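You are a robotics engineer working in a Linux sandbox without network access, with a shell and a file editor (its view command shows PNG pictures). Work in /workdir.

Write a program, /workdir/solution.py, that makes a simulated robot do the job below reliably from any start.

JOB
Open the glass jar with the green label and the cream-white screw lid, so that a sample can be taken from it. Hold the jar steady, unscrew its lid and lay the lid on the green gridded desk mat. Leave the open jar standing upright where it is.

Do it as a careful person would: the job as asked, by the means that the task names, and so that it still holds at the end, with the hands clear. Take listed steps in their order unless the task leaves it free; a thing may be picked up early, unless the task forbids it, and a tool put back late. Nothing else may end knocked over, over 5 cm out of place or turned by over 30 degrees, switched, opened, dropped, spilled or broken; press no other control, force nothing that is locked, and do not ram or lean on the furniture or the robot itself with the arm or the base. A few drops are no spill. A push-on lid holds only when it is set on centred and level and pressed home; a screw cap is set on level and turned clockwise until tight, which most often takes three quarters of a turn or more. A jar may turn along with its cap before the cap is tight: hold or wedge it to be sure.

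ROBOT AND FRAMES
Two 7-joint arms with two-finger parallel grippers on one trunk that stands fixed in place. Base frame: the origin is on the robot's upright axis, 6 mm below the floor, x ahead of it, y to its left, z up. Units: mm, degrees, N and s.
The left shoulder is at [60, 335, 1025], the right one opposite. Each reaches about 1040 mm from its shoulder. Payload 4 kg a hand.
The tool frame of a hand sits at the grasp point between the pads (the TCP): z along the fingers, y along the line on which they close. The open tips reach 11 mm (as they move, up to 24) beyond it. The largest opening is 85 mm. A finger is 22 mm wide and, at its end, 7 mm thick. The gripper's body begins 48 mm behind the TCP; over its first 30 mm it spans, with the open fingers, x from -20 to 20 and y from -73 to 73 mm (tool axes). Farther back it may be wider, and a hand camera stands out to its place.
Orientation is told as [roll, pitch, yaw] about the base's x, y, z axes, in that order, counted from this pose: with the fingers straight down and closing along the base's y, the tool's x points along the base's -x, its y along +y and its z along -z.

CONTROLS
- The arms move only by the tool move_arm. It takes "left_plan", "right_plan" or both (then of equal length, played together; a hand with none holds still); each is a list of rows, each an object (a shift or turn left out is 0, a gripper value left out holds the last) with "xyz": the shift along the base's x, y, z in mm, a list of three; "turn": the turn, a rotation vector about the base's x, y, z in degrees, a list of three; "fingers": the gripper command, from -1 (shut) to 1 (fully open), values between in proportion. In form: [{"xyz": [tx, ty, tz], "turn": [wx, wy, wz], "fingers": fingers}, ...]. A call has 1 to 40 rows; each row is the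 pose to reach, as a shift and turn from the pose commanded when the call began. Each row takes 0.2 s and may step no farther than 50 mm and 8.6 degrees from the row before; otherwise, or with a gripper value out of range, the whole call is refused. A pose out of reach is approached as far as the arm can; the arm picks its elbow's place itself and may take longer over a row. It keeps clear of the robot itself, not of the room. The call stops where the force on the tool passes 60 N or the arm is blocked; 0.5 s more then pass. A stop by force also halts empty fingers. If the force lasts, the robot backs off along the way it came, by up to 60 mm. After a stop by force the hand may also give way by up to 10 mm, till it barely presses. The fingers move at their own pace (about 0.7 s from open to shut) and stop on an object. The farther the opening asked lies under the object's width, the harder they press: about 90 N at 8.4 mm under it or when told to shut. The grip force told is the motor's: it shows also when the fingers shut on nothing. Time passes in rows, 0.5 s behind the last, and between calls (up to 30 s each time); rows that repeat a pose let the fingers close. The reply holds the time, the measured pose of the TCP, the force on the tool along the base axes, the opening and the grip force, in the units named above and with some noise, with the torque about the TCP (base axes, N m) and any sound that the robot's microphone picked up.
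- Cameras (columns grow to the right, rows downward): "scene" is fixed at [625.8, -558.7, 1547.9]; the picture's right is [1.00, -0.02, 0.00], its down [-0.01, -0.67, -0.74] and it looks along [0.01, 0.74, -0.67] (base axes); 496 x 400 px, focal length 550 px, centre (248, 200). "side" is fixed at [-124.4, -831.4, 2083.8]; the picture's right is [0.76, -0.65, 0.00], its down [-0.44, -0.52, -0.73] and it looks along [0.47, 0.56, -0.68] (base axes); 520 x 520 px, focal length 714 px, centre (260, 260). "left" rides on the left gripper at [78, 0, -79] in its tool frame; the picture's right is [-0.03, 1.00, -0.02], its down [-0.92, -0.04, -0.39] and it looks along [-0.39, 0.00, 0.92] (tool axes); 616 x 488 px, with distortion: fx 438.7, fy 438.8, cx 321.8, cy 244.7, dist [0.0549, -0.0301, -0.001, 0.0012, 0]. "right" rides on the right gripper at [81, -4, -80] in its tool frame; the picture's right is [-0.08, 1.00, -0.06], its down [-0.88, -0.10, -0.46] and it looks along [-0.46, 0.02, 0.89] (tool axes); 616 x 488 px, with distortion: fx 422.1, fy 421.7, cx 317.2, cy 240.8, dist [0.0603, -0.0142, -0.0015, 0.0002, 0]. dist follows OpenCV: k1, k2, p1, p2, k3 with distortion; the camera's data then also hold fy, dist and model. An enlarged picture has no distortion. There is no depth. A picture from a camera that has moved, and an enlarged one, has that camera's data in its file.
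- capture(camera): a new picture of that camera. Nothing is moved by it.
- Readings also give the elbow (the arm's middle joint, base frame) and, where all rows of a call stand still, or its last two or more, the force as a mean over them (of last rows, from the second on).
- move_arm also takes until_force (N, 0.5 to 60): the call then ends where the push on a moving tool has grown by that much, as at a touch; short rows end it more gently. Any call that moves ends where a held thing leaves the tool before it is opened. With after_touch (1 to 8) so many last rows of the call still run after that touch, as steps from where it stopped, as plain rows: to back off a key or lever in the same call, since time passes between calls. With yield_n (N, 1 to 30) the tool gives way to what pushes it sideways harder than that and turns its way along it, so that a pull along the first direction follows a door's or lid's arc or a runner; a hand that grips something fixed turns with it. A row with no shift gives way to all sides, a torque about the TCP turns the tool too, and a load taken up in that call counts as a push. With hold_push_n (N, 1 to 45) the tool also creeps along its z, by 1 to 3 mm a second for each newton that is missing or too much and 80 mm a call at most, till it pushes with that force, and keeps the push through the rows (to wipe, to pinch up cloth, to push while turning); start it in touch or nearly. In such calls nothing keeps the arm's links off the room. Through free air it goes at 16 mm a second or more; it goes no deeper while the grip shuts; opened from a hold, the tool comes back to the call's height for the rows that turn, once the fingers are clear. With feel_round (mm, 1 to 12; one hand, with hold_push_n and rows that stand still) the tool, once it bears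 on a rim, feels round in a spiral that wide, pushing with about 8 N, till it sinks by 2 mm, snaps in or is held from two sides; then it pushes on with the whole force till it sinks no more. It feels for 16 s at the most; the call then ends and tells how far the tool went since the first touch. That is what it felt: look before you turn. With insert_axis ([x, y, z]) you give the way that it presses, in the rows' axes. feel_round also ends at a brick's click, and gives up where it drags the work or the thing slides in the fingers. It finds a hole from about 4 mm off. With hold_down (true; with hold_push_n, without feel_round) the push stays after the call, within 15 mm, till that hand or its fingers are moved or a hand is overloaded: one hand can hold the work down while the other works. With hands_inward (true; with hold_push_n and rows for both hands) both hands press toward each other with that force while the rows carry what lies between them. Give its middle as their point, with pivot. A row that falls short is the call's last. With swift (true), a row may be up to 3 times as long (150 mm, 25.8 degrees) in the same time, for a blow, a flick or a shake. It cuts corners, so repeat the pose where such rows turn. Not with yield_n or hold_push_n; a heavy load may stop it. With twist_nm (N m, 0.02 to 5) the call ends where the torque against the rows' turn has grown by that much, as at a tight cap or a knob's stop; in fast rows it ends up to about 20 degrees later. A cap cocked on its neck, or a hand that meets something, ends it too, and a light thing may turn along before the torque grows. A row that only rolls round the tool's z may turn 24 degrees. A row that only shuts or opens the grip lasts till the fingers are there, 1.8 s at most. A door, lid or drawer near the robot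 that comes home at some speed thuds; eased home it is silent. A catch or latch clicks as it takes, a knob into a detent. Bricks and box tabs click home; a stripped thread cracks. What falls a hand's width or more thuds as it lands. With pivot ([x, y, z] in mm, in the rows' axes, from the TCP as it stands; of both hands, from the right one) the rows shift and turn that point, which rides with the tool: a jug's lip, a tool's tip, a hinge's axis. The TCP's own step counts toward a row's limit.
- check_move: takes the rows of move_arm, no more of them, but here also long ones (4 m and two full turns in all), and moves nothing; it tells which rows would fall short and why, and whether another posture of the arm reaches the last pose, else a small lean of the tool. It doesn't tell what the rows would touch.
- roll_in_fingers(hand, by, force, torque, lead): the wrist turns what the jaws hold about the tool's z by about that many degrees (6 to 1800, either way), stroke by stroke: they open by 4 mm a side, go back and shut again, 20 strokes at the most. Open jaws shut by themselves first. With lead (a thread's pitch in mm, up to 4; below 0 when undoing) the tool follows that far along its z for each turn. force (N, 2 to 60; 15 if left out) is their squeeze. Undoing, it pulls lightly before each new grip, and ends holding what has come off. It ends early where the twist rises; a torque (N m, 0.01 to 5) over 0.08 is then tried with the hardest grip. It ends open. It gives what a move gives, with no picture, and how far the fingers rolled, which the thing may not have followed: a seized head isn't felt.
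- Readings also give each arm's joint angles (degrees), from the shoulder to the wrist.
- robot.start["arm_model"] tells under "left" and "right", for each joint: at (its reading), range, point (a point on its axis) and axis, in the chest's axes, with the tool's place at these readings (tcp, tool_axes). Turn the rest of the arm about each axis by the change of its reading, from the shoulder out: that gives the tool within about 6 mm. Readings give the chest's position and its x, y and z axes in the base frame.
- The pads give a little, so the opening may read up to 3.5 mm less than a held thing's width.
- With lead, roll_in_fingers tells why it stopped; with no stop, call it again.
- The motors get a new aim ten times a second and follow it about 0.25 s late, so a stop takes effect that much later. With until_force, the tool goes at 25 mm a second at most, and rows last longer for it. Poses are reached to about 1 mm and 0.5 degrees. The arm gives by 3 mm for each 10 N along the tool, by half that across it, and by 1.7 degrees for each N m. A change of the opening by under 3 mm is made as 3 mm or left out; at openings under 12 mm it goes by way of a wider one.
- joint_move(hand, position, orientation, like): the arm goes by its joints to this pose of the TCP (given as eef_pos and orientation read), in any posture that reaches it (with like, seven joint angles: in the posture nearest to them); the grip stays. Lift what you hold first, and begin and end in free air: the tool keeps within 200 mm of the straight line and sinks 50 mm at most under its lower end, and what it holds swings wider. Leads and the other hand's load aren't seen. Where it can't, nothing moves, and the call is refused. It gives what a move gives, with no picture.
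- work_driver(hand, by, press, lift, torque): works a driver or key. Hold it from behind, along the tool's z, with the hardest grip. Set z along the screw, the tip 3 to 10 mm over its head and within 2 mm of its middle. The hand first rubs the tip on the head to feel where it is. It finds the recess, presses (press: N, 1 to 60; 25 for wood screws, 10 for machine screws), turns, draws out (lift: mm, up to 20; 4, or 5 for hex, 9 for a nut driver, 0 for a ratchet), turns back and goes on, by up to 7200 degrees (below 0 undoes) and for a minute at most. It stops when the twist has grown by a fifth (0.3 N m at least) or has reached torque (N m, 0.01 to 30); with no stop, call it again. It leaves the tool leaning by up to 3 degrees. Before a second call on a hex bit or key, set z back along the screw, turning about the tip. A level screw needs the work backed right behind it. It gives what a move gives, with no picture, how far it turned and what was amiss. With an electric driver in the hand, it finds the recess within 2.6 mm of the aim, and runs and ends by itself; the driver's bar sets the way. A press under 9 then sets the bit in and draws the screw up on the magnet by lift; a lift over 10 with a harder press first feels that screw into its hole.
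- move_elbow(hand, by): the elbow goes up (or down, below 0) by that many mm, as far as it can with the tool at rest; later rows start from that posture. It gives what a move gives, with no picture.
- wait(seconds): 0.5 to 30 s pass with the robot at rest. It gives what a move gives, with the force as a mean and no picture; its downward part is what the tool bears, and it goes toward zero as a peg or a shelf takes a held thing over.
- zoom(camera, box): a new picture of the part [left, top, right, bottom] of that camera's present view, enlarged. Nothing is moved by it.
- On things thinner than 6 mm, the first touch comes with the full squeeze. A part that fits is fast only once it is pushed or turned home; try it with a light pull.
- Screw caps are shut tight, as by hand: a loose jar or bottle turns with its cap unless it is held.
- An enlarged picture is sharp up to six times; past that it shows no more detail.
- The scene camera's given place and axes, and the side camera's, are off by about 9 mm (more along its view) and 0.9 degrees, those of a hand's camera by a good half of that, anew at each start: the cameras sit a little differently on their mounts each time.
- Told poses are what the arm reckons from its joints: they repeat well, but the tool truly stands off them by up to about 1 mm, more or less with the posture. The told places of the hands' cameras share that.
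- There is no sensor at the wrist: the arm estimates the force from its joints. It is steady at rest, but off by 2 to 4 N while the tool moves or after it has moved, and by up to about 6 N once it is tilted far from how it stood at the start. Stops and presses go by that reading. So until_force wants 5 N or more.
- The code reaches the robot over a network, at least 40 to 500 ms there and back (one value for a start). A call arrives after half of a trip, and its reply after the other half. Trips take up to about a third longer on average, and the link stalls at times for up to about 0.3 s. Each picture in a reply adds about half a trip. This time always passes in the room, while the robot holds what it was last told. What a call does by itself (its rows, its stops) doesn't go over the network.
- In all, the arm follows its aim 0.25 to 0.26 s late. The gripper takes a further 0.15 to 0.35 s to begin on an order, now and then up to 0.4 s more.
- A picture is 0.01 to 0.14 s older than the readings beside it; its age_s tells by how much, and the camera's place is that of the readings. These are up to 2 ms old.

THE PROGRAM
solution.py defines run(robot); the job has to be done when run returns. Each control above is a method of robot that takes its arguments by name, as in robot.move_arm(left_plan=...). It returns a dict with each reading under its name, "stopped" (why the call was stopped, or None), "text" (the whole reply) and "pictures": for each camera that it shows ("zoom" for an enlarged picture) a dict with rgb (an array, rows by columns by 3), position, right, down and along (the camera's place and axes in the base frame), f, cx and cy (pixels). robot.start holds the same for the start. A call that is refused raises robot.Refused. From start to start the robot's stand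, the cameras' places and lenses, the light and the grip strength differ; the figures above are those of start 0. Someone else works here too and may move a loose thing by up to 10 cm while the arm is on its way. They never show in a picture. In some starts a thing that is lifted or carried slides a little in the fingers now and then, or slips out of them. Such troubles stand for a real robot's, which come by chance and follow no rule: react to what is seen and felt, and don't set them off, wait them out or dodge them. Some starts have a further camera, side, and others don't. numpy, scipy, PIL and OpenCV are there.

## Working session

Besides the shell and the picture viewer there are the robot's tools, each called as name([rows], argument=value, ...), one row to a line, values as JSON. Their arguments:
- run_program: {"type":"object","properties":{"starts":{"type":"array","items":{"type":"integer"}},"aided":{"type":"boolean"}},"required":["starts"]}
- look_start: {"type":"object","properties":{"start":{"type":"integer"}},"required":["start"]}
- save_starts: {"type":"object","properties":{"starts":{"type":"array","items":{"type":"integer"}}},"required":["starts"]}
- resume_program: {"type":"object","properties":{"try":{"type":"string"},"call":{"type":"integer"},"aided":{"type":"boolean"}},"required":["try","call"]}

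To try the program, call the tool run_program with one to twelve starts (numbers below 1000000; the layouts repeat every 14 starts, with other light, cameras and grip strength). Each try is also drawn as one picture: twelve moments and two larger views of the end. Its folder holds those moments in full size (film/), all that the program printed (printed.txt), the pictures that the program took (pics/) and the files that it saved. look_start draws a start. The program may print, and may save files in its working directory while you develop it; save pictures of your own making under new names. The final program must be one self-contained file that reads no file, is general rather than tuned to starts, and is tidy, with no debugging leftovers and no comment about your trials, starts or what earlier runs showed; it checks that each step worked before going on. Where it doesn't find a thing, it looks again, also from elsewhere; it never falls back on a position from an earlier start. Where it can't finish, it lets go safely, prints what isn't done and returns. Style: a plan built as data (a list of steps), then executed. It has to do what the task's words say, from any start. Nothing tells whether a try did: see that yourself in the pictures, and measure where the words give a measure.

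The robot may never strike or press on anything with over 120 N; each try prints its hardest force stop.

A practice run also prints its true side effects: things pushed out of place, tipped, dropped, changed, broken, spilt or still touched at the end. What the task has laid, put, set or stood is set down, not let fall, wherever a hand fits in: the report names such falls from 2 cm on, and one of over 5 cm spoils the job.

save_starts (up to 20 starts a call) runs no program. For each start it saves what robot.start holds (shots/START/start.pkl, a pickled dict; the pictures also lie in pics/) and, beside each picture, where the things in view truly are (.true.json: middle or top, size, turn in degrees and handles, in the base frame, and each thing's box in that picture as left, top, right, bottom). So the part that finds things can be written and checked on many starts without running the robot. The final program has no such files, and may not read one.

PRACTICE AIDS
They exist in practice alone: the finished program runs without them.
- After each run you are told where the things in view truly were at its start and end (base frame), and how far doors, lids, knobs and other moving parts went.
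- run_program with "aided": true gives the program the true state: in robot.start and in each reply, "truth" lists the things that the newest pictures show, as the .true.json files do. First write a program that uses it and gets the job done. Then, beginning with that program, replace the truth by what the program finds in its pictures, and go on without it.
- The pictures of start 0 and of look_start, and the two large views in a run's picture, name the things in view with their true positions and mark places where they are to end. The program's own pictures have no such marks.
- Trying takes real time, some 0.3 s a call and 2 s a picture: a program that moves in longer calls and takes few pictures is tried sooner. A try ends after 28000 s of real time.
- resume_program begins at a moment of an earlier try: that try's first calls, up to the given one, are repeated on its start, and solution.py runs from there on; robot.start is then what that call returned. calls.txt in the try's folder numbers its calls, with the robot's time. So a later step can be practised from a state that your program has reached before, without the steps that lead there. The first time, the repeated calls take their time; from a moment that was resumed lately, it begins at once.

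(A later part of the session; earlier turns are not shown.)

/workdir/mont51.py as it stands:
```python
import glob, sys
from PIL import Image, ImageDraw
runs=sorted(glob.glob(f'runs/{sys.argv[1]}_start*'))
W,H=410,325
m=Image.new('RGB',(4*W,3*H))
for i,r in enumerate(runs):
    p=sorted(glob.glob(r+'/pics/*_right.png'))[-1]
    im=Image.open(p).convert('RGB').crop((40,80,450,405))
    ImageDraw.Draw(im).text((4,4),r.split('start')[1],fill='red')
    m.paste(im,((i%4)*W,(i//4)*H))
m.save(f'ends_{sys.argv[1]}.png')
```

run_program(starts=[112007,113412,114807,116213,117603,119004,120410,121801,123205,124609,126002,127406], aided=false)

```text
start 112007: the program ran to its end; ended at 241 s after 184 calls; force stops 0; side effects: none; picture: runs/064_start112007/film.png
truly, at the start (base frame, mm): mayonnaise jar middle [881.0, 109.0, 904.0], turned -41.0 degrees; key case middle [606.0, 505.0, 1288.0], turned -41.0 degrees
truly, at the end (base frame, mm): mayonnaise jar middle [881.0, 109.0, 904.0], turned -41.0 degrees; keyboard space key middle [926.0, 279.0, 965.0], slid to -0.0 (shut 0.0, open 3.0); lid middle [795.0, 179.0, 832.0], turned -121.0 degrees; desk thermometer middle [672.0, 196.0, 841.0], turned -29.0 degrees; keyboard c key middle [908.0, 329.0, 965.0], slid to -0.0 (shut 0.0, open 3.0); keyboard x key middle [893.0, 342.0, 965.0], slid to -0.0 (shut 0.0, open 3.0); keyboard v key middle [923.0, 316.0, 965.0], slid to -0.0 (shut 0.0, open 3.0); keyboard w key middle [878.0, 355.0, 965.0], slid to -0.0 (shut 0.0, open 3.0); keyboard b key middle [938.0, 303.0, 965.0], slid to -0.0 (shut 0.0, open 3.0); keyboard n key middle [953.0, 289.0, 965.0], slid to -0.0 (shut 0.0, open 3.0); folded glasses middle [685.0, 268.0, 841.0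], turned -36.0 degrees; pin box lid middle [780.0, 352.0, 889.0], turned -41.0 degrees; keyboard d key middle [916.0, 348.0, 965.0], slid to -0.0 (shut 0.0, open 3.0); keyboard f key middle [931.0, 335.0, 965.0], slid to -0.0 (shut 0.0, open 3.0); keyboard s key middle [902.0, 361.0, 965.0], slid to -0.0 (shut 0.0, open 3.0); keyboard g key middle [946.0, 322.0, 965.0], slid to -0.0 (shut 0.0, open 3.0)
truly, parts that move: keyboard w key slides from 0 (shut) to 3 (open) mm: -0 at the start, -0 to -0 on the way, -0 at the end; keyboard space key slides from 0 (shut) to 3 (open) mm: -0 at the start, -0 to -0 on the way, -0 at the end; keyboard v key slides from 0 (shut) to 3 (open) mm: -0 at the start, -0 to -0 on the way, -0 at the end; keyboard c key slides from 0 (shut) to 3 (open) mm: -0 at the start, -0 to -0 on the way, -0 at the end; keyboard b key slides from 0 (shut) to 3 (open) mm: -0 at the start, -0 to -0 on the way, -0 at the end; keyboard x key slides from 0 (shut) to 3 (open) mm: -0 at the start, -0 to -0 on the way, -0 at the end; keyboard n key slides from 0 (shut) to 3 (open) mm: -0 at the start, -0 to -0 on the way, -0 at the end; keyboard f key slides from 0 (shut) to 3 (open) mm: -0 at the start, -0 to -0 on the way, -0 at the end
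Done: the jar stands open and its lid lies on the mat.

start 113412: the program ran to its end; ended at 198 s after 151 calls; force stops 0; side effects: none; picture: runs/064_start113412/film.png
truly, at the start (base frame, mm): mayonnaise jar middle [794.0, 10.0, 905.0], turned -85.0 degrees; desk thermometer middle [707.0, 237.0, 847.0], turned -85.0 degrees; lid middle [794.0, 10.0, 968.0], turned -32.0 degrees; folded glasses middle [769.0, 261.0, 845.0], turned -80.0 degrees
truly, at the end (base frame, mm): mayonnaise jar middle [795.0, 9.0, 905.0], turned -85.0 degrees; computer mouse middle [827.0, -133.0, 858.0], turned -15.0 degrees; drawing tablet middle [828.0, -82.0, 833.0], turned -84.0 degrees; gridded desk mat middle [825.0, -144.0, 827.0], turned -85.0 degrees; lid middle [779.0, 137.0, 837.0], turned 167.0 degrees; desk thermometer middle [707.0, 237.0, 847.0], turned -85.0 degrees; keyboard space key middle [942.0, 101.0, 970.0], slid to -0.0 (shut 0.0, open 3.0); keyboard n key middle [969.0, 90.0, 970.0], slid to -0.0 (shut 0.0, open 3.0); keyboard b key middle [967.0, 110.0, 970.0], slid to -0.0 (shut 0.0, open 3.0); keyboard v key middle [965.0, 130.0, 970.0], slid to -0.0 (shut 0.0, open 3.0); folded glasses middle [769.0, 261.0, 845.0], turned -80.0 degrees; keyboard c key middle [963.0, 149.0, 970.0], slid to -0.0 (shut 0.0, open 3.0); keyboard middle [990.0, 12.0, 961.0], turned -85.0 degrees; keyboard scan key middle [1016.0, -101.0, 970.0], slid to -0.0 (shut 0.0, open 3.0); keyboard x key middle [961.0, 169.0, 970.0], slid to -0.0 (shut 0.0, open 3.0); keyboard m key middle [995.0, 19.0, 970.0], slid to -0.0 (shut 0.0, open 3.0)
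truly, parts that move: keyboard space key slides from 0 (shut) to 3 (open) mm: -0 at the start, -0 to -0 on the way, -0 at the end; keyboard n key slides from 0 (shut) to 3 (open) mm: -0 at the start, -0 to -0 on the way, -0 at the end; keyboard b key slides from 0 (shut) to 3 (open) mm: -0 at the start, -0 to -0 on the way, -0 at the end; keyboard v key slides from 0 (shut) to 3 (open) mm: -0 at the start, -0 to -0 on the way, -0 at the end; keyboard c key slides from 0 (shut) to 3 (open) mm: -0 at the start, -0 to -0 on the way, -0 at the end; keyboard x key slides from 0 (shut) to 3 (open) mm: -0 at the start, -0 to -0 on the way, -0 at the end; keyboard k key slides from 0 (shut) to 3 (open) mm: -0 at the start, -0 to -0 on the way, -0 at the end; keyboard j key slides from 0 (shut) to 3 (open) mm: -0 at the start, -0 to -0 on the way, -0 at the end
Done: the jar stands open and its lid lies on the mat.

start 114807: the program ran to its end; ended at 282 s after 194 calls; force stops 0; side effects: none; picture: runs/064_start114807/film.png
truly, at the start (base frame, mm): mayonnaise jar middle [881.0, 109.0, 904.0], turned -41.0 degrees; key case middle [606.0, 505.0, 1288.0], turned -41.0 degrees; pocket notebook middle [536.0, 371.0, 843.0], turned -33.0 degrees; pocket notebook middle [533.0, 374.0, 834.0], turned -41.0 degrees; pocket notebook middle [530.0, 377.0, 824.0], turned -49.0 degrees
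truly, at the end (base frame, mm): mayonnaise jar middle [883.0, 110.0, 904.0], turned -42.0 degrees; keyboard space key middle [926.0, 280.0, 965.0], slid to -0.0 (shut 0.0, open 3.0); lid middle [792.0, 177.0, 832.0], turned -118.0 degrees; desk thermometer middle [672.0, 196.0, 841.0], turned -29.0 degrees; keyboard c key middle [908.0, 329.0, 965.0], slid to -0.0 (shut 0.0, open 3.0); keyboard v key middle [923.0, 316.0, 965.0], slid to -0.0 (shut 0.0, open 3.0); keyboard x key middle [893.0, 342.0, 965.0], slid to -0.0 (shut 0.0, open 3.0); keyboard b key middle [938.0, 303.0, 965.0], slid to -0.0 (shut 0.0, open 3.0); keyboard w key middle [878.0, 355.0, 965.0], slid to -0.0 (shut 0.0, open 3.0); keyboard n key middle [953.0, 289.0, 965.0], slid to -0.0 (shut 0.0, open 3.0); folded glasses middle [685.0, 268.0, 841.0], turned -36.0 degrees; pin box lid middle [780.0, 352.0, 889.0], turned -41.0 degrees; keyboard d key middle [916.0, 348.0, 965.0], slid to -0.0 (shut 0.0, open 3.0); keyboard f key middle [931.0, 335.0, 965.0], slid to -0.0 (shut 0.0, open 3.0); keyboard s key middle [902.0, 361.0, 965.0], slid to -0.0 (shut 0.0, open 3.0); keyboard g key middle [946.0, 322.0, 965.0], slid to -0.0 (shut 0.0, open 3.0)
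truly, parts that move: keyboard space key slides from 0 (shut) to 3 (open) mm: -0 at the start, -0 to -0 on the way, -0 at the end; keyboard v key slides from 0 (shut) to 3 (open) mm: -0 at the start, -0 to -0 on the way, -0 at the end; keyboard c key slides from 0 (shut) to 3 (open) mm: -0 at the start, -0 to -0 on the way, -0 at the end; keyboard b key slides from 0 (shut) to 3 (open) mm: -0 at the start, -0 to -0 on the way, -0 at the end; keyboard x key slides from 0 (shut) to 3 (open) mm: -0 at the start, -0 to -0 on the way, -0 at the end; keyboard n key slides from 0 (shut) to 3 (open) mm: -0 at the start, -0 to -0 on the way, -0 at the end; keyboard w key slides from 0 (shut) to 3 (open) mm: -0 at the start, -0 to -0 on the way, -0 at the end; keyboard f key slides from 0 (shut) to 3 (open) mm: -0 at the start, -0 to -0 on the way, -0 at the end
Done: the jar stands open and its lid lies on the mat.

start 116213: the program ran to its end; ended at 225 s after 166 calls; force stops 0; side effects: none; picture: runs/064_start116213/film.png
truly, at the start (base frame, mm): mayonnaise jar middle [871.0, 43.0, 843.0], turned -42.0 degrees; pocket notebook middle [555.0, 288.0, 790.0], turned -34.0 degrees; pocket notebook middle [552.0, 291.0, 782.0], turned -42.0 degrees; key case middle [621.0, 411.0, 1203.0], turned -42.0 degrees; pocket notebook middle [549.0, 294.0, 774.0], turned -50.0 degrees; desk thermometer middle [649.0, 153.0, 791.0], turned -47.0 degrees; folded glasses middle [691.0, 191.0, 789.0], turned -37.0 degrees; crumpled tissue middle [683.0, 341.0, 795.0], its own corners [[618.0, 372.0, 810.0], [634.0, 374.0, 774.0], [738.0, 296.0, 791.0], [730.0, 295.0, 822.0]], 28% lying open; coiled phone lead middle [692.0, 308.0, 782.0], turned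 -42.0 degrees; pin box lid middle [780.0, 268.0, 830.0], turned -42.0 degrees; coiled headphone lead middle [696.0, 494.0, 1155.0], turned -42.0 degrees; pin box middle [780.0, 268.0, 803.0], turned -42.0 degrees; keyboard w key middle [870.0, 270.0, 904.0], slid to -0.0 (shut 0.0, open 2.0); felt pen middle [722.0, 478.0, 855.0], turned -5.0 degrees; felt pen middle [746.0, 473.0, 876.0], turned -5.0 degrees; keyboard q key middle [878.0, 288.0, 904.0], slid to -0.0 (shut 0.0, open 2.0)
truly, at the end (base frame, mm): mayonnaise jar middle [877.0, 51.0, 843.0], turned -52.0 degrees; keyboard space key middle [914.0, 200.0, 904.0], slid to -0.0 (shut 0.0, open 2.0); keyboard x key middle [884.0, 258.0, 904.0], slid to -0.0 (shut 0.0, open 2.0); keyboard c key middle [898.0, 245.0, 904.0], slid to -0.0 (shut 0.0, open 2.0); lid middle [790.0, 114.0, 781.0], turned -136.0 degrees; keyboard w key middle [870.0, 270.0, 904.0], slid to -0.0 (shut 0.0, open 2.0); keyboard v key middle [911.0, 233.0, 904.0], slid to -0.0 (shut 0.0, open 2.0); keyboard b key middle [925.0, 221.0, 904.0], slid to -0.0 (shut 0.0, open 2.0); keyboard n key middle [939.0, 208.0, 904.0], slid to -0.0 (shut 0.0, open 2.0); pin box lid middle [780.0, 268.0, 830.0], turned -42.0 degrees; desk thermometer middle [649.0, 153.0, 791.0], turned -47.0 degrees; folded glasses middle [691.0, 191.0, 789.0], turned -37.0 degrees; keyboard d key middle [906.0, 263.0, 904.0], slid to -0.0 (shut 0.0, open 2.0); keyboard s key middle [892.0, 275.0, 904.0], slid to -0.0 (shut 0.0, open 2.0); keyboard f key middle [919.0, 251.0, 904.0], slid to -0.0 (shut 0.0, open 2.0); keyboard q key middle [878.0, 288.0, 904.0], slid to -0.0 (shut 0.0, open 2.0)
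truly, parts that move: keyboard w key slides from 0 (shut) to 2 (open) mm: -0 at the start, -0 to -0 on the way, -0 at the end; keyboard q key slides from 0 (shut) to 2 (open) mm: -0 at the start, -0 to -0 on the way, -0 at the end; keyboard x key slides from 0 (shut) to 2 (open) mm: -0 at the start, -0 to -0 on the way, -0 at the end; keyboard space key slides from 0 (shut) to 2 (open) mm: -0 at the start, -0 to -0 on the way, -0 at the end; keyboard c key slides from 0 (shut) to 2 (open) mm: -0 at the start, -0 to -0 on the way, -0 at the end; keyboard v key slides from 0 (shut) to 2 (open) mm: -0 at the start, -0 to -0 on the way, -0 at the end; keyboard b key slides from 0 (shut) to 2 (open) mm: -0 at the start, -0 to -0 on the way, -0 at the end; keyboard n key slides from 0 (shut) to 2 (open) mm: -0 at the start, -0 to -0 on the way, -0 at the end
Done: the jar stands open and its lid lies on the mat.

start 117603: the program ran to its end; ended at 219 s after 167 calls; force stops 0; side effects: none; picture: runs/064_start117603/film.png
truly, at the start (base frame, mm): mayonnaise jar middle [903.0, -14.0, 819.0], turned -49.0 degrees; pocket notebook middle [623.0, 272.0, 771.0], turned -36.0 degrees; pocket notebook middle [620.0, 275.0, 762.0], turned -44.0 degrees; pocket notebook middle [618.0, 278.0, 753.0], turned -52.0 degrees; key case middle [700.0, 375.0, 1176.0], turned -49.0 degrees; desk thermometer middle [699.0, 118.0, 770.0], turned -36.0 degrees; crumpled tissue middle [754.0, 309.0, 776.0], its own corners [[685.0, 338.0, 786.0], [705.0, 341.0, 754.0], [818.0, 277.0, 765.0], [792.0, 251.0, 792.0]], 30% lying open; folded glasses middle [744.0, 151.0, 768.0], turned -44.0 degrees; coiled phone lead middle [758.0, 266.0, 760.0], turned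 -49.0 degrees; felt pen middle [778.0, 418.0, 853.0], turned -63.0 degrees; coiled headphone lead middle [783.0, 447.0, 1129.0], turned -49.0 degrees; felt pen middle [793.0, 393.0, 840.0], turned -62.0 degrees; felt pen middle [770.0, 439.0, 832.0], turned -63.0 degrees; felt pen middle [802.0, 400.0, 844.0], turned -54.0 degrees; pin box lid middle [840.0, 216.0, 814.0], turned -49.0 degrees; felt pen middle [793.0, 452.0, 836.0], turned -62.0 degrees
truly, at the end (base frame, mm): mayonnaise jar middle [905.0, -16.0, 819.0], turned -49.0 degrees; keyboard space key middle [963.0, 134.0, 881.0], slid to -0.0 (shut 0.0, open 2.0); lid middle [846.0, 74.0, 760.0], turned -98.0 degrees; desk thermometer middle [699.0, 118.0, 770.0], turned -36.0 degrees; keyboard x key middle [941.0, 195.0, 881.0], slid to -0.0 (shut 0.0, open 2.0); keyboard c key middle [953.0, 181.0, 881.0], slid to -0.0 (shut 0.0, open 2.0); keyboard w key middle [929.0, 208.0, 881.0], slid to -0.0 (shut 0.0, open 2.0); keyboard v key middle [965.0, 167.0, 881.0], slid to -0.0 (shut 0.0, open 2.0); folded glasses middle [744.0, 151.0, 768.0], turned -44.0 degrees; keyboard b key middle [977.0, 154.0, 881.0], slid to -0.0 (shut 0.0, open 2.0); pin box lid middle [840.0, 216.0, 814.0], turned -49.0 degrees; keyboard n key middle [989.0, 140.0, 881.0], slid to -0.0 (shut 0.0, open 2.0); keyboard d key middle [962.0, 197.0, 881.0], slid to -0.0 (shut 0.0, open 2.0); keyboard s key middle [950.0, 211.0, 881.0], slid to -0.0 (shut 0.0, open 2.0); keyboard f key middle [974.0, 184.0, 881.0], slid to -0.0 (shut 0.0, open 2.0); keyboard q key middle [938.0, 224.0, 881.0], slid to -0.0 (shut 0.0, open 2.0)
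truly, parts that move: keyboard space key slides from 0 (shut) to 2 (open) mm: -0 at the start, -0 to -0 on the way, -0 at the end; keyboard c key slides from 0 (shut) to 2 (open) mm: -0 at the start, -0 to -0 on the way, -0 at the end; keyboard v key slides from 0 (shut) to 2 (open) mm: -0 at the start, -0 to -0 on the way, -0 at the end; keyboard x key slides from 0 (shut) to 2 (open) mm: -0 at the start, -0 to -0 on the way, -0 at the end; keyboard b key slides from 0 (shut) to 2 (open) mm: -0 at the start, -0 to -0 on the way, -0 at the end; keyboard w key slides from 0 (shut) to 2 (open) mm: -0 at the start, -0 to -0 on the way, -0 at the end; keyboard n key slides from 0 (shut) to 2 (open) mm: -0 at the start, -0 to -0 on the way, -0 at the end; keyboard d key slides from 0 (shut) to 2 (open) mm: -0 at the start, -0 to -0 on the way, -0 at the end
Done: the jar stands open and its lid lies on the mat.

start 119004: the program ran to its end; ended at 224 s after 169 calls; force stops 0; side effects: none; picture: runs/064_start119004/film.png
truly, at the start (base frame, mm): mayonnaise jar middle [859.0, -83.0, 836.0], turned -49.0 degrees; key case middle [657.0, 310.0, 1194.0], turned -49.0 degrees; pocket notebook middle [577.0, 197.0, 783.0], turned -41.0 degrees; pocket notebook middle [574.0, 200.0, 775.0], turned -49.0 degrees; pocket notebook middle [572.0, 203.0, 767.0], turned -57.0 degrees; desk thermometer middle [670.0, 40.0, 784.0], turned -49.0 degrees; coiled headphone lead middle [741.0, 383.0, 1146.0], turned -49.0 degrees; folded glasses middle [700.0, 85.0, 784.0], turned -44.0 degrees; coiled phone lead middle [715.0, 200.0, 774.0], turned -49.0 degrees; crumpled tissue middle [719.0, 263.0, 778.0], its own corners [[709.0, 308.0, 765.0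], [667.0, 278.0, 779.0], [770.0, 274.0, 774.0], [723.0, 292.0, 773.0]], 27% lying open; pin box lid middle [786.0, 134.0, 827.0], turned -39.0 degrees; felt pen middle [761.0, 362.0, 866.0], turned -70.0 degrees; felt pen middle [772.0, 338.0, 853.0], turned -69.0 degrees; felt pen middle [782.0, 345.0, 857.0], turned -62.0 degrees; pin box middle [786.0, 134.0, 798.0], turned -39.0 degrees; felt pen middle [755.0, 387.0, 846.0], turned -70.0 degrees
truly, at the end (base frame, mm): mayonnaise jar middle [859.0, -82.0, 836.0], turned -49.0 degrees; keyboard space key middle [921.0, 66.0, 896.0], slid to -0.0 (shut 0.0, open 2.0); pin box lid middle [786.0, 134.0, 827.0], turned -39.0 degrees; lid middle [782.0, 7.0, 774.0], turned -103.0 degrees; keyboard x key middle [898.0, 127.0, 896.0], slid to -0.0 (shut 0.0, open 2.0); keyboard c key middle [910.0, 113.0, 896.0], slid to -0.0 (shut 0.0, open 2.0); keyboard w key middle [886.0, 141.0, 896.0], slid to -0.0 (shut 0.0, open 2.0); desk thermometer middle [670.0, 40.0, 784.0], turned -49.0 degrees; keyboard v key middle [922.0, 99.0, 896.0], slid to -0.0 (shut 0.0, open 2.0); keyboard b key middle [934.0, 86.0, 896.0], slid to -0.0 (shut 0.0, open 2.0); folded glasses middle [700.0, 85.0, 784.0], turned -44.0 degrees; keyboard n key middle [946.0, 72.0, 896.0], slid to -0.0 (shut 0.0, open 2.0); keyboard s key middle [908.0, 143.0, 896.0], slid to -0.0 (shut 0.0, open 2.0); keyboard d key middle [920.0, 129.0, 896.0], slid to -0.0 (shut 0.0, open 2.0); keyboard q key middle [896.0, 157.0, 896.0], slid to -0.0 (shut 0.0, open 2.0); keyboard f key middle [932.0, 116.0, 896.0], slid to -0.0 (shut 0.0, open 2.0)
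truly, parts that move: keyboard w key slides from 0 (shut) to 2 (open) mm: -0 at the start, -0 to -0 on the way, -0 at the end; keyboard space key slides from 0 (shut) to 2 (open) mm: -0 at the start, -0 to -0 on the way, -0 at the end; keyboard x key slides from 0 (shut) to 2 (open) mm: -0 at the start, -0 to -0 on the way, -0 at the end; keyboard c key slides from 0 (shut) to 2 (open) mm: -0 at the start, -0 to -0 on the way, -0 at the end; keyboard v key slides from 0 (shut) to 2 (open) mm: -0 at the start, -0 to -0 on the way, -0 at the end; keyboard b key slides from 0 (shut) to 2 (open) mm: -0 at the start, -0 to -0 on the way, -0 at the end; keyboard n key slides from 0 (shut) to 2 (open) mm: -0 at the start, -0 to -0 on the way, -0 at the end; keyboard s key slides from 0 (shut) to 2 (open) mm: -0 at the start, -0 to -0 on the way, -0 at the end
Done: the jar stands open and its lid lies on the mat.

start 120410: the program ran to its end; ended at 270 s after 195 calls; force stops 0; side effects: none; picture: runs/064_start120410/film.png
truly, at the start (base frame, mm): mayonnaise jar middle [894.0, 46.0, 839.0], turned -41.0 degrees; key case middle [636.0, 409.0, 1202.0], turned -41.0 degrees; pocket notebook middle [570.0, 270.0, 789.0], turned -20.0 degrees; pocket notebook middle [567.0, 272.0, 781.0], turned -28.0 degrees; pocket notebook middle [564.0, 274.0, 773.0], turned -36.0 degrees; coiled headphone lead middle [709.0, 493.0, 1155.0], turned -41.0 degrees; desk thermometer middle [688.0, 141.0, 789.0], turned -41.0 degrees
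truly, at the end (base frame, mm): mayonnaise jar middle [894.0, 46.0, 839.0], turned -41.0 degrees; keyboard space key middle [933.0, 203.0, 904.0], slid to -0.0 (shut 0.0, open 2.0); lid middle [791.0, 111.0, 780.0], turned -124.0 degrees; desk thermometer middle [688.0, 141.0, 789.0], turned -41.0 degrees; keyboard x key middle [902.0, 261.0, 904.0], slid to -0.0 (shut 0.0, open 2.0); keyboard c key middle [916.0, 249.0, 904.0], slid to -0.0 (shut 0.0, open 2.0); keyboard w key middle [888.0, 273.0, 904.0], slid to -0.0 (shut 0.0, open 2.0); keyboard v key middle [930.0, 237.0, 904.0], slid to -0.0 (shut 0.0, open 2.0); keyboard b key middle [944.0, 225.0, 904.0], slid to -0.0 (shut 0.0, open 2.0); keyboard n key middle [958.0, 213.0, 904.0], slid to -0.0 (shut 0.0, open 2.0); folded glasses middle [720.0, 205.0, 789.0], turned -23.0 degrees; pin box lid middle [798.0, 269.0, 830.0], turned -41.0 degrees; keyboard d key middle [924.0, 267.0, 904.0], slid to -0.0 (shut 0.0, open 2.0); keyboard s key middle [910.0, 279.0, 904.0], slid to -0.0 (shut 0.0, open 2.0); keyboard f key middle [938.0, 255.0, 904.0], slid to -0.0 (shut 0.0, open 2.0); keyboard q key middle [896.0, 291.0, 904.0], slid to -0.0 (shut 0.0, open 2.0)
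truly, parts that move: keyboard w key slides from 0 (shut) to 2 (open) mm: -0 at the start, -0 to -0 on the way, -0 at the end; keyboard x key slides from 0 (shut) to 2 (open) mm: -0 at the start, -0 to -0 on the way, -0 at the end; keyboard space key slides from 0 (shut) to 2 (open) mm: -0 at the start, -0 to -0 on the way, -0 at the end; keyboard c key slides from 0 (shut) to 2 (open) mm: -0 at the start, -0 to -0 on the way, -0 at the end; keyboard v key slides from 0 (shut) to 2 (open) mm: -0 at the start, -0 to -0 on the way, -0 at the end; keyboard b key slides from 0 (shut) to 2 (open) mm: -0 at the start, -0 to -0 on the way, -0 at the end; keyboard n key slides from 0 (shut) to 2 (open) mm: -0 at the start, -0 to -0 on the way, -0 at the end; keyboard d key slides from 0 (shut) to 2 (open) mm: -0 at the start, -0 to -0 on the way, -0 at the end
Done: the jar stands open and its lid lies on the mat.

start 121801: the program ran to its end; ended at 234 s after 166 calls; force stops 0; side effects: none; picture: runs/064_start121801/film.png
truly, at the start (base frame, mm): mayonnaise jar middle [767.0, -4.0, 792.0], turned -52.0 degrees; key case middle [591.0, 381.0, 1138.0], turned -52.0 degrees; coiled headphone lead middle [675.0, 447.0, 1092.0], turned -52.0 degrees; pocket notebook middle [509.0, 277.0, 745.0], turned -44.0 degrees; pocket notebook middle [507.0, 280.0, 737.0], turned -52.0 degrees; pocket notebook middle [505.0, 282.0, 729.0], turned -60.0 degrees; crumpled tissue middle [593.0, 310.0, 748.0], its own corners [[568.0, 357.0, 734.0], [613.0, 343.0, 728.0], [566.0, 253.0, 759.0], [547.0, 300.0, 746.0]], 33% lying open; felt pen middle [669.0, 406.0, 826.0], turned -50.0 degrees; folded glasses middle [623.0, 164.0, 745.0], turned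 -47.0 degrees; desk thermometer middle [592.0, 122.0, 746.0], turned -52.0 degrees; felt pen middle [687.0, 387.0, 815.0], turned -49.0 degrees; pin box lid middle [718.0, 222.0, 786.0], turned -52.0 degrees; felt pen middle [693.0, 396.0, 818.0], turned -41.0 degrees; felt pen middle [654.0, 426.0, 808.0], turned -50.0 degrees; coiled phone lead middle [642.0, 273.0, 735.0], turned -52.0 degrees; keyboard w key middle [803.0, 209.0, 853.0], slid to -0.0 (shut 0.0, open 2.0)
truly, at the end (base frame, mm): mayonnaise jar middle [767.0, -5.0, 792.0], turned -52.0 degrees; lid middle [695.0, 80.0, 735.0], turned -104.0 degrees; desk thermometer middle [592.0, 122.0, 746.0], turned -52.0 degrees; keyboard space key middle [833.0, 136.0, 853.0], slid to -0.0 (shut 0.0, open 2.0); folded glasses middle [623.0, 164.0, 745.0], turned -47.0 degrees; keyboard x key middle [814.0, 195.0, 853.0], slid to -0.0 (shut 0.0, open 2.0); keyboard c key middle [825.0, 182.0, 853.0], slid to -0.0 (shut 0.0, open 2.0); keyboard w key middle [803.0, 209.0, 853.0], slid to -0.0 (shut 0.0, open 2.0); keyboard v key middle [836.0, 168.0, 853.0], slid to -0.0 (shut 0.0, open 2.0); keyboard b key middle [847.0, 154.0, 853.0], slid to -0.0 (shut 0.0, open 2.0); pin box lid middle [718.0, 222.0, 786.0], turned -52.0 degrees; keyboard n key middle [858.0, 140.0, 853.0], slid to -0.0 (shut 0.0, open 2.0); keyboard s key middle [824.0, 210.0, 853.0], slid to -0.0 (shut 0.0, open 2.0); keyboard d key middle [835.0, 197.0, 853.0], slid to -0.0 (shut 0.0, open 2.0); keyboard q key middle [813.0, 224.0, 853.0], slid to -0.0 (shut 0.0, open 2.0); keyboard f key middle [846.0, 183.0, 853.0], slid to -0.0 (shut 0.0, open 2.0)
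truly, parts that move: keyboard w key slides from 0 (shut) to 2 (open) mm: -0 at the start, -0 to -0 on the way, -0 at the end; keyboard x key slides from 0 (shut) to 2 (open) mm: -0 at the start, -0 to -0 on the way, -0 at the end; keyboard q key slides from 0 (shut) to 2 (open) mm: -0 at the start, -0 to -0 on the way, -0 at the end; keyboard c key slides from 0 (shut) to 2 (open) mm: -0 at the start, -0 to -0 on the way, -0 at the end; keyboard s key slides from 0 (shut) to 2 (open) mm: -0 at the start, -0 to -0 on the way, -0 at the end; keyboard space key slides from 0 (shut) to 2 (open) mm: -0 at the start, -0 to -0 on the way, -0 at the end; keyboard v key slides from 0 (shut) to 2 (open) mm: -0 at the start, -0 to -0 on the way, -0 at the end; keyboard a key slides from 0 (shut) to 2 (open) mm: -0 at the start, -0 to -0 on the way, -0 at the end
Done: the jar stands open and its lid lies on the mat.

start 123205: the program ran to its end; ended at 260 s after 179 calls; force stops 0; side effects: none; picture: runs/064_start123205/film.png
truly, at the start (base frame, mm): mayonnaise jar middle [841.0, 0.0, 820.0], turned -89.0 degrees; colour pencil middle [782.0, -345.0, 758.0], turned 173.0 degrees; lid middle [841.0, 0.0, 871.0], turned -89.0 degrees; desk thermometer middle [776.0, 210.0, 772.0], turned -89.0 degrees
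truly, at the end (base frame, mm): mayonnaise jar middle [841.0, 0.0, 820.0], turned -88.0 degrees; computer mouse middle [862.0, -125.0, 780.0], turned -19.0 degrees; drawing tablet middle [866.0, -85.0, 760.0], turned -88.0 degrees; gridded desk mat middle [860.0, -142.0, 754.0], turned -89.0 degrees; lid middle [851.0, 101.0, 763.0], turned -171.0 degrees; desk thermometer middle [776.0, 210.0, 772.0], turned -89.0 degrees; keyboard space key middle [981.0, 73.0, 883.0], slid to -0.0 (shut 0.0, open 2.0); folded glasses middle [827.0, 226.0, 772.0], turned -84.0 degrees; keyboard scan key middle [1035.0, -114.0, 883.0], slid to -0.0 (shut 0.0, open 2.0); keyboard middle [1019.0, -11.0, 876.0], turned -89.0 degrees; keyboard n key middle [1004.0, 62.0, 883.0], slid to -0.0 (shut 0.0, open 2.0); keyboard b key middle [1004.0, 79.0, 883.0], slid to -0.0 (shut 0.0, open 2.0); keyboard m key middle [1023.0, -4.0, 883.0], slid to -0.0 (shut 0.0, open 2.0); keyboard save key middle [1037.0, -171.0, 883.0], slid to -0.0 (shut 0.0, open 2.0); keyboard v key middle [1003.0, 97.0, 883.0], slid to -0.0 (shut 0.0, open 2.0); binder clip middle [901.0, -276.0, 763.0], turned -59.0 degrees
truly, parts that move: keyboard space key slides from 0 (shut) to 2 (open) mm: -0 at the start, -0 to -0 on the way, -0 at the end; keyboard n key slides from 0 (shut) to 2 (open) mm: -0 at the start, -0 to -0 on the way, -0 at the end; keyboard b key slides from 0 (shut) to 2 (open) mm: -0 at the start, -0 to -0 on the way, -0 at the end; keyboard v key slides from 0 (shut) to 2 (open) mm: -0 at the start, -0 to -0 on the way, -0 at the end; keyboard c key slides from 0 (shut) to 2 (open) mm: -0 at the start, -0 to -0 on the way, -0 at the end; keyboard l key slides from 0 (shut) to 2 (open) mm: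 -0 at the start, -0 to -0 on the way, -0 at the end; keyboard k key slides from 0 (shut) to 2 (open) mm: -0 at the start, -0 to -0 on the way, -0 at the end; keyboard m key slides from 0 (shut) to 2 (open) mm: -0 at the start, -0 to -0 on the way, -0 at the end
Done: the jar stands open and its lid lies on the mat.

start 124609: the program ran to its end; ended at 231 s after 175 calls; force stops 0; side effects: none; picture: runs/064_start124609/film.png
truly, at the start (base frame, mm): mayonnaise jar middle [808.0, 19.0, 836.0], turned -84.0 degrees; colour pencil middle [780.0, -344.0, 770.0], turned 178.0 degrees; lid middle [808.0, 19.0, 891.0], turned -84.0 degrees; computer mouse middle [841.0, -115.0, 794.0], turned -14.0 degrees; colour pencil middle [821.0, -382.0, 770.0], turned 162.0 degrees
truly, at the end (base frame, mm): mayonnaise jar middle [807.0, 20.0, 836.0], turned -83.0 degrees; computer mouse middle [841.0, -115.0, 794.0], turned -14.0 degrees; drawing tablet middle [841.0, -69.0, 772.0], turned -83.0 degrees; gridded desk mat middle [840.0, -124.0, 766.0], turned -84.0 degrees; lid middle [807.0, 129.0, 775.0], turned -153.0 degrees; desk thermometer middle [722.0, 230.0, 783.0], turned -84.0 degrees; keyboard space key middle [945.0, 108.0, 900.0], slid to -0.0 (shut 0.0, open 2.0); folded glasses middle [772.0, 251.0, 786.0], turned -79.0 degrees; keyboard n key middle [970.0, 98.0, 900.0], slid to -0.0 (shut 0.0, open 2.0); keyboard b key middle [968.0, 116.0, 900.0], slid to -0.0 (shut 0.0, open 2.0); keyboard v key middle [965.0, 135.0, 900.0], slid to -0.0 (shut 0.0, open 2.0); keyboard c key middle [963.0, 153.0, 900.0], slid to -0.0 (shut 0.0, open 2.0); keyboard x key middle [961.0, 171.0, 900.0], slid to -0.0 (shut 0.0, open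 2.0); keyboard scan key middle [1018.0, -80.0, 900.0], slid to -0.0 (shut 0.0, open 2.0); keyboard middle [991.0, 25.0, 891.0], turned -84.0 degrees; keyboard w key middle [959.0, 190.0, 900.0], slid to -0.0 (shut 0.0, open 2.0)
truly, parts that move: keyboard space key slides from 0 (shut) to 2 (open) mm: -0 at the start, -0 to -0 on the way, -0 at the end; keyboard n key slides from 0 (shut) to 2 (open) mm: -0 at the start, -0 to -0 on the way, -0 at the end; keyboard b key slides from 0 (shut) to 2 (open) mm: -0 at the start, -0 to -0 on the way, -0 at the end; keyboard v key slides from 0 (shut) to 2 (open) mm: -0 at the start, -0 to -0 on the way, -0 at the end; keyboard c key slides from 0 (shut) to 2 (open) mm: -0 at the start, -0 to -0 on the way, -0 at the end; keyboard x key slides from 0 (shut) to 2 (open) mm: -0 at the start, -0 to -0 on the way, -0 at the end; keyboard k key slides from 0 (shut) to 2 (open) mm: -0 at the start, -0 to -0 on the way, -0 at the end; keyboard j key slides from 0 (shut) to 2 (open) mm: -0 at the start, -0 to -0 on the way, -0 at the end
Done: the jar stands open and its lid lies on the mat.

start 126002: the program ran to its end; ended at 235 s after 179 calls; force stops 0; side effects: none; picture: runs/064_start126002/film.png
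truly, at the start (base frame, mm): mayonnaise jar middle [700.0, -15.0, 804.0], turned -93.0 degrees; colour pencil middle [615.0, -353.0, 735.0], turned 169.0 degrees; lid middle [700.0, -15.0, 862.0], turned -93.0 degrees; computer mouse middle [710.0, -146.0, 759.0], turned -23.0 degrees; plug charger middle [697.0, -339.0, 743.0], turned -73.0 degrees; desk lamp lower arm middle [642.0, -586.0, 967.0], turned to -0.0 degrees (shut -35.0, open 10.0); colour pencil middle [647.0, -396.0, 735.0], turned 153.0 degrees; binder clip middle [737.0, -285.0, 740.0], turned -63.0 degrees; gridded desk mat middle [707.0, -156.0, 731.0], turned -93.0 degrees; desk lamp push switch middle [626.0, -488.0, 753.0], slid to -0.0 (shut 0.0, open 2.0); desk thermometer middle [650.0, 213.0, 750.0], turned -91.0 degrees; drawing tablet middle [717.0, -103.0, 736.0], turned -92.0 degrees; crumpled tissue middle [721.0, -438.0, 742.0], its own corners [[742.0, -439.0, 738.0], [784.0, -426.0, 744.0], [664.0, -464.0, 730.0], [665.0, -407.0, 736.0]], 27% lying open; keyboard save key middle [879.0, -199.0, 859.0], slid to -0.0 (shut 0.0, open 2.0); folded glasses middle [704.0, 210.0, 750.0], turned -88.0 degrees; desk lamp middle [646.0, -520.0, 769.0], turned -93.0 degrees
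truly, at the end (base frame, mm): mayonnaise jar middle [700.0, -15.0, 804.0], turned -94.0 degrees; computer mouse middle [710.0, -146.0, 759.0], turned -23.0 degrees; drawing tablet middle [717.0, -103.0, 736.0], turned -92.0 degrees; gridded desk mat middle [707.0, -156.0, 731.0], turned -93.0 degrees; lid middle [733.0, 92.0, 741.0], turned -159.0 degrees; keyboard scan key middle [882.0, -143.0, 859.0], slid to -0.0 (shut 0.0, open 2.0); keyboard space key middle [844.0, 47.0, 859.0], slid to -0.0 (shut 0.0, open 2.0); desk thermometer middle [650.0, 213.0, 750.0], turned -91.0 degrees; keyboard save key middle [879.0, -199.0, 859.0], slid to -0.0 (shut 0.0, open 2.0); keyboard middle [874.0, -39.0, 851.0], turned -93.0 degrees; binder clip middle [737.0, -285.0, 740.0], turned -63.0 degrees; keyboard m key middle [879.0, -33.0, 859.0], slid to -0.0 (shut 0.0, open 2.0); folded glasses middle [704.0, 210.0, 750.0], turned -88.0 degrees; keyboard enter key middle [893.0, -74.0, 859.0], slid to -0.0 (shut 0.0, open 2.0); keyboard l key middle [880.0, -15.0, 859.0], slid to -0.0 (shut 0.0, open 2.0); plug charger middle [697.0, -339.0, 743.0], turned -73.0 degrees
truly, parts that move: desk lamp lower arm turns from -35 (shut) to 10 (open) degrees: -0 at the start, -0 to -0 on the way, -0 at the end; desk lamp push switch slides from 0 (shut) to 2 (open) mm: -0 at the start, -0 to -0 on the way, -0 at the end; keyboard save key slides from 0 (shut) to 2 (open) mm: -0 at the start, -0 to -0 on the way, -0 at the end; keyboard space key slides from 0 (shut) to 2 (open) mm: -0 at the start, -0 to -0 on the way, -0 at the end; keyboard w key slides from 0 (shut) to 2 (open) mm: -0 at the start, -0 to -0 on the way, -0 at the end; keyboard x key slides from 0 (shut) to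 2 (open) mm: -0 at the start, -0 to -0 on the way, -0 at the end; keyboard c key slides from 0 (shut) to 2 (open) mm: -0 at the start, -0 to -0 on the way, -0 at the end; keyboard v key slides from 0 (shut) to 2 (open) mm: -0 at the start, -0 to -0 on the way, -0 at the end
Done: the jar stands open and its lid lies on the mat.

start 127406: the program ran to its end; ended at 229 s after 173 calls; force stops 0; side effects: none; picture: runs/064_start127406/film.png
truly, at the start (base frame, mm): mayonnaise jar middle [896.0, 12.0, 799.0], turned -48.0 degrees; key case middle [696.0, 388.0, 1143.0], turned -48.0 degrees; pocket notebook middle [620.0, 278.0, 751.0], turned -40.0 degrees; pocket notebook middle [618.0, 281.0, 742.0], turned -48.0 degrees; pocket notebook middle [615.0, 283.0, 733.0], turned -56.0 degrees; desk thermometer middle [713.0, 128.0, 748.0], turned -48.0 degrees; folded glasses middle [740.0, 172.0, 749.0], turned -43.0 degrees
truly, at the end (base frame, mm): mayonnaise jar middle [896.0, 12.0, 799.0], turned -48.0 degrees; keyboard space key middle [953.0, 157.0, 857.0], slid to -0.0 (shut 0.0, open 2.0); desk thermometer middle [713.0, 128.0, 748.0], turned -48.0 degrees; lid middle [839.0, 89.0, 739.0], turned -117.0 degrees; keyboard x key middle [931.0, 215.0, 857.0], slid to -0.0 (shut 0.0, open 2.0); folded glasses middle [740.0, 172.0, 749.0], turned -43.0 degrees; keyboard c key middle [942.0, 202.0, 857.0], slid to -0.0 (shut 0.0, open 2.0); keyboard w key middle [919.0, 228.0, 857.0], slid to -0.0 (shut 0.0, open 2.0); keyboard v key middle [954.0, 189.0, 857.0], slid to -0.0 (shut 0.0, open 2.0); keyboard b key middle [966.0, 176.0, 857.0], slid to -0.0 (shut 0.0, open 2.0); keyboard n key middle [978.0, 163.0, 857.0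], slid to -0.0 (shut 0.0, open 2.0); keyboard d key middle [952.0, 218.0, 857.0], slid to -0.0 (shut 0.0, open 2.0); keyboard s key middle [940.0, 231.0, 857.0], slid to -0.0 (shut 0.0, open 2.0); keyboard f key middle [963.0, 205.0, 857.0], slid to -0.0 (shut 0.0, open 2.0); keyboard q key middle [928.0, 244.0, 857.0], slid to -0.0 (shut 0.0, open 2.0); keyboard g key middle [975.0, 192.0, 857.0], slid to -0.0 (shut 0.0, open 2.0)
truly, parts that move: keyboard space key slides from 0 (shut) to 2 (open) mm: -0 at the start, -0 to -0 on the way, -0 at the end; keyboard c key slides from 0 (shut) to 2 (open) mm: -0 at the start, -0 to -0 on the way, -0 at the end; keyboard x key slides from 0 (shut) to 2 (open) mm: -0 at the start, -0 to -0 on the way, -0 at the end; keyboard v key slides from 0 (shut) to 2 (open) mm: -0 at the start, -0 to -0 on the way, -0 at the end; keyboard w key slides from 0 (shut) to 2 (open) mm: -0 at the start, -0 to -0 on the way, -0 at the end; keyboard b key slides from 0 (shut) to 2 (open) mm: -0 at the start, -0 to -0 on the way, -0 at the end; keyboard n key slides from 0 (shut) to 2 (open) mm: -0 at the start, -0 to -0 on the way, -0 at the end; keyboard d key slides from 0 (shut) to 2 (open) mm: -0 at the start, -0 to -0 on the way, -0 at the end
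Done: the jar stands open and its lid lies on the mat.
```

```bash
cd /workdir && cmp solution.py final_v6.py && cmp solution.py runs/064_start127406/solution.py && echo "solution.py = tested file" && cat runs/064_*/printed.txt | sort | uniq -c && python mont51.py 064
```

```text
solution.py = tested file
     12 Done: the jar stands open and its lid lies on the mat.
```

View /workdir/ends_064.png

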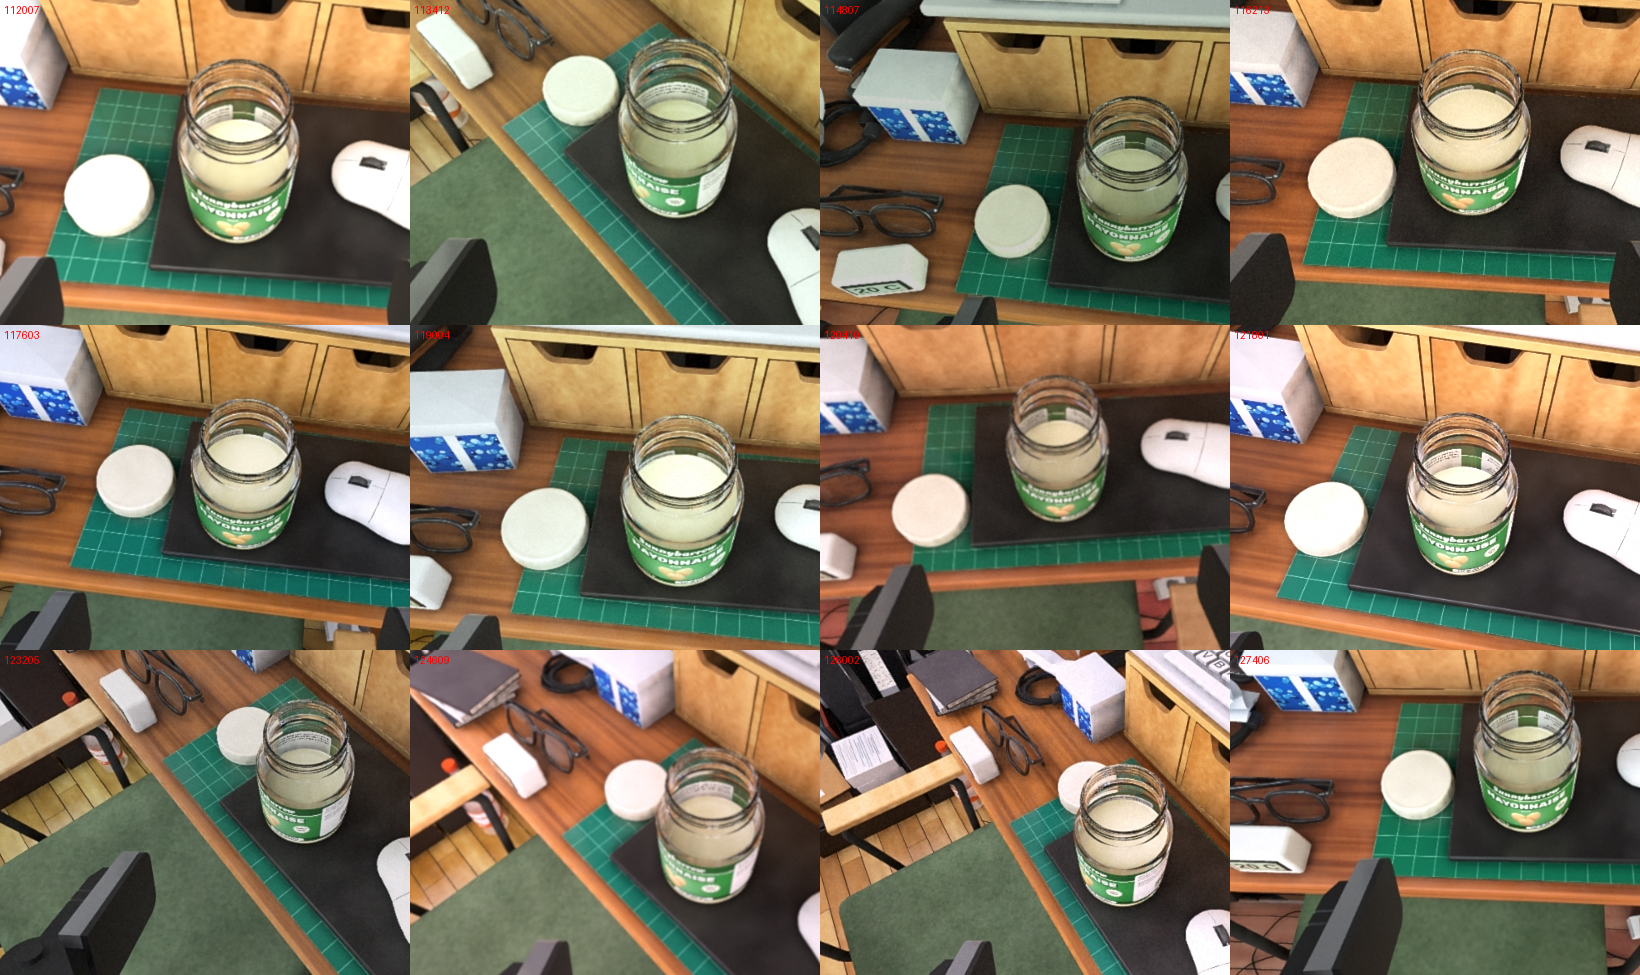

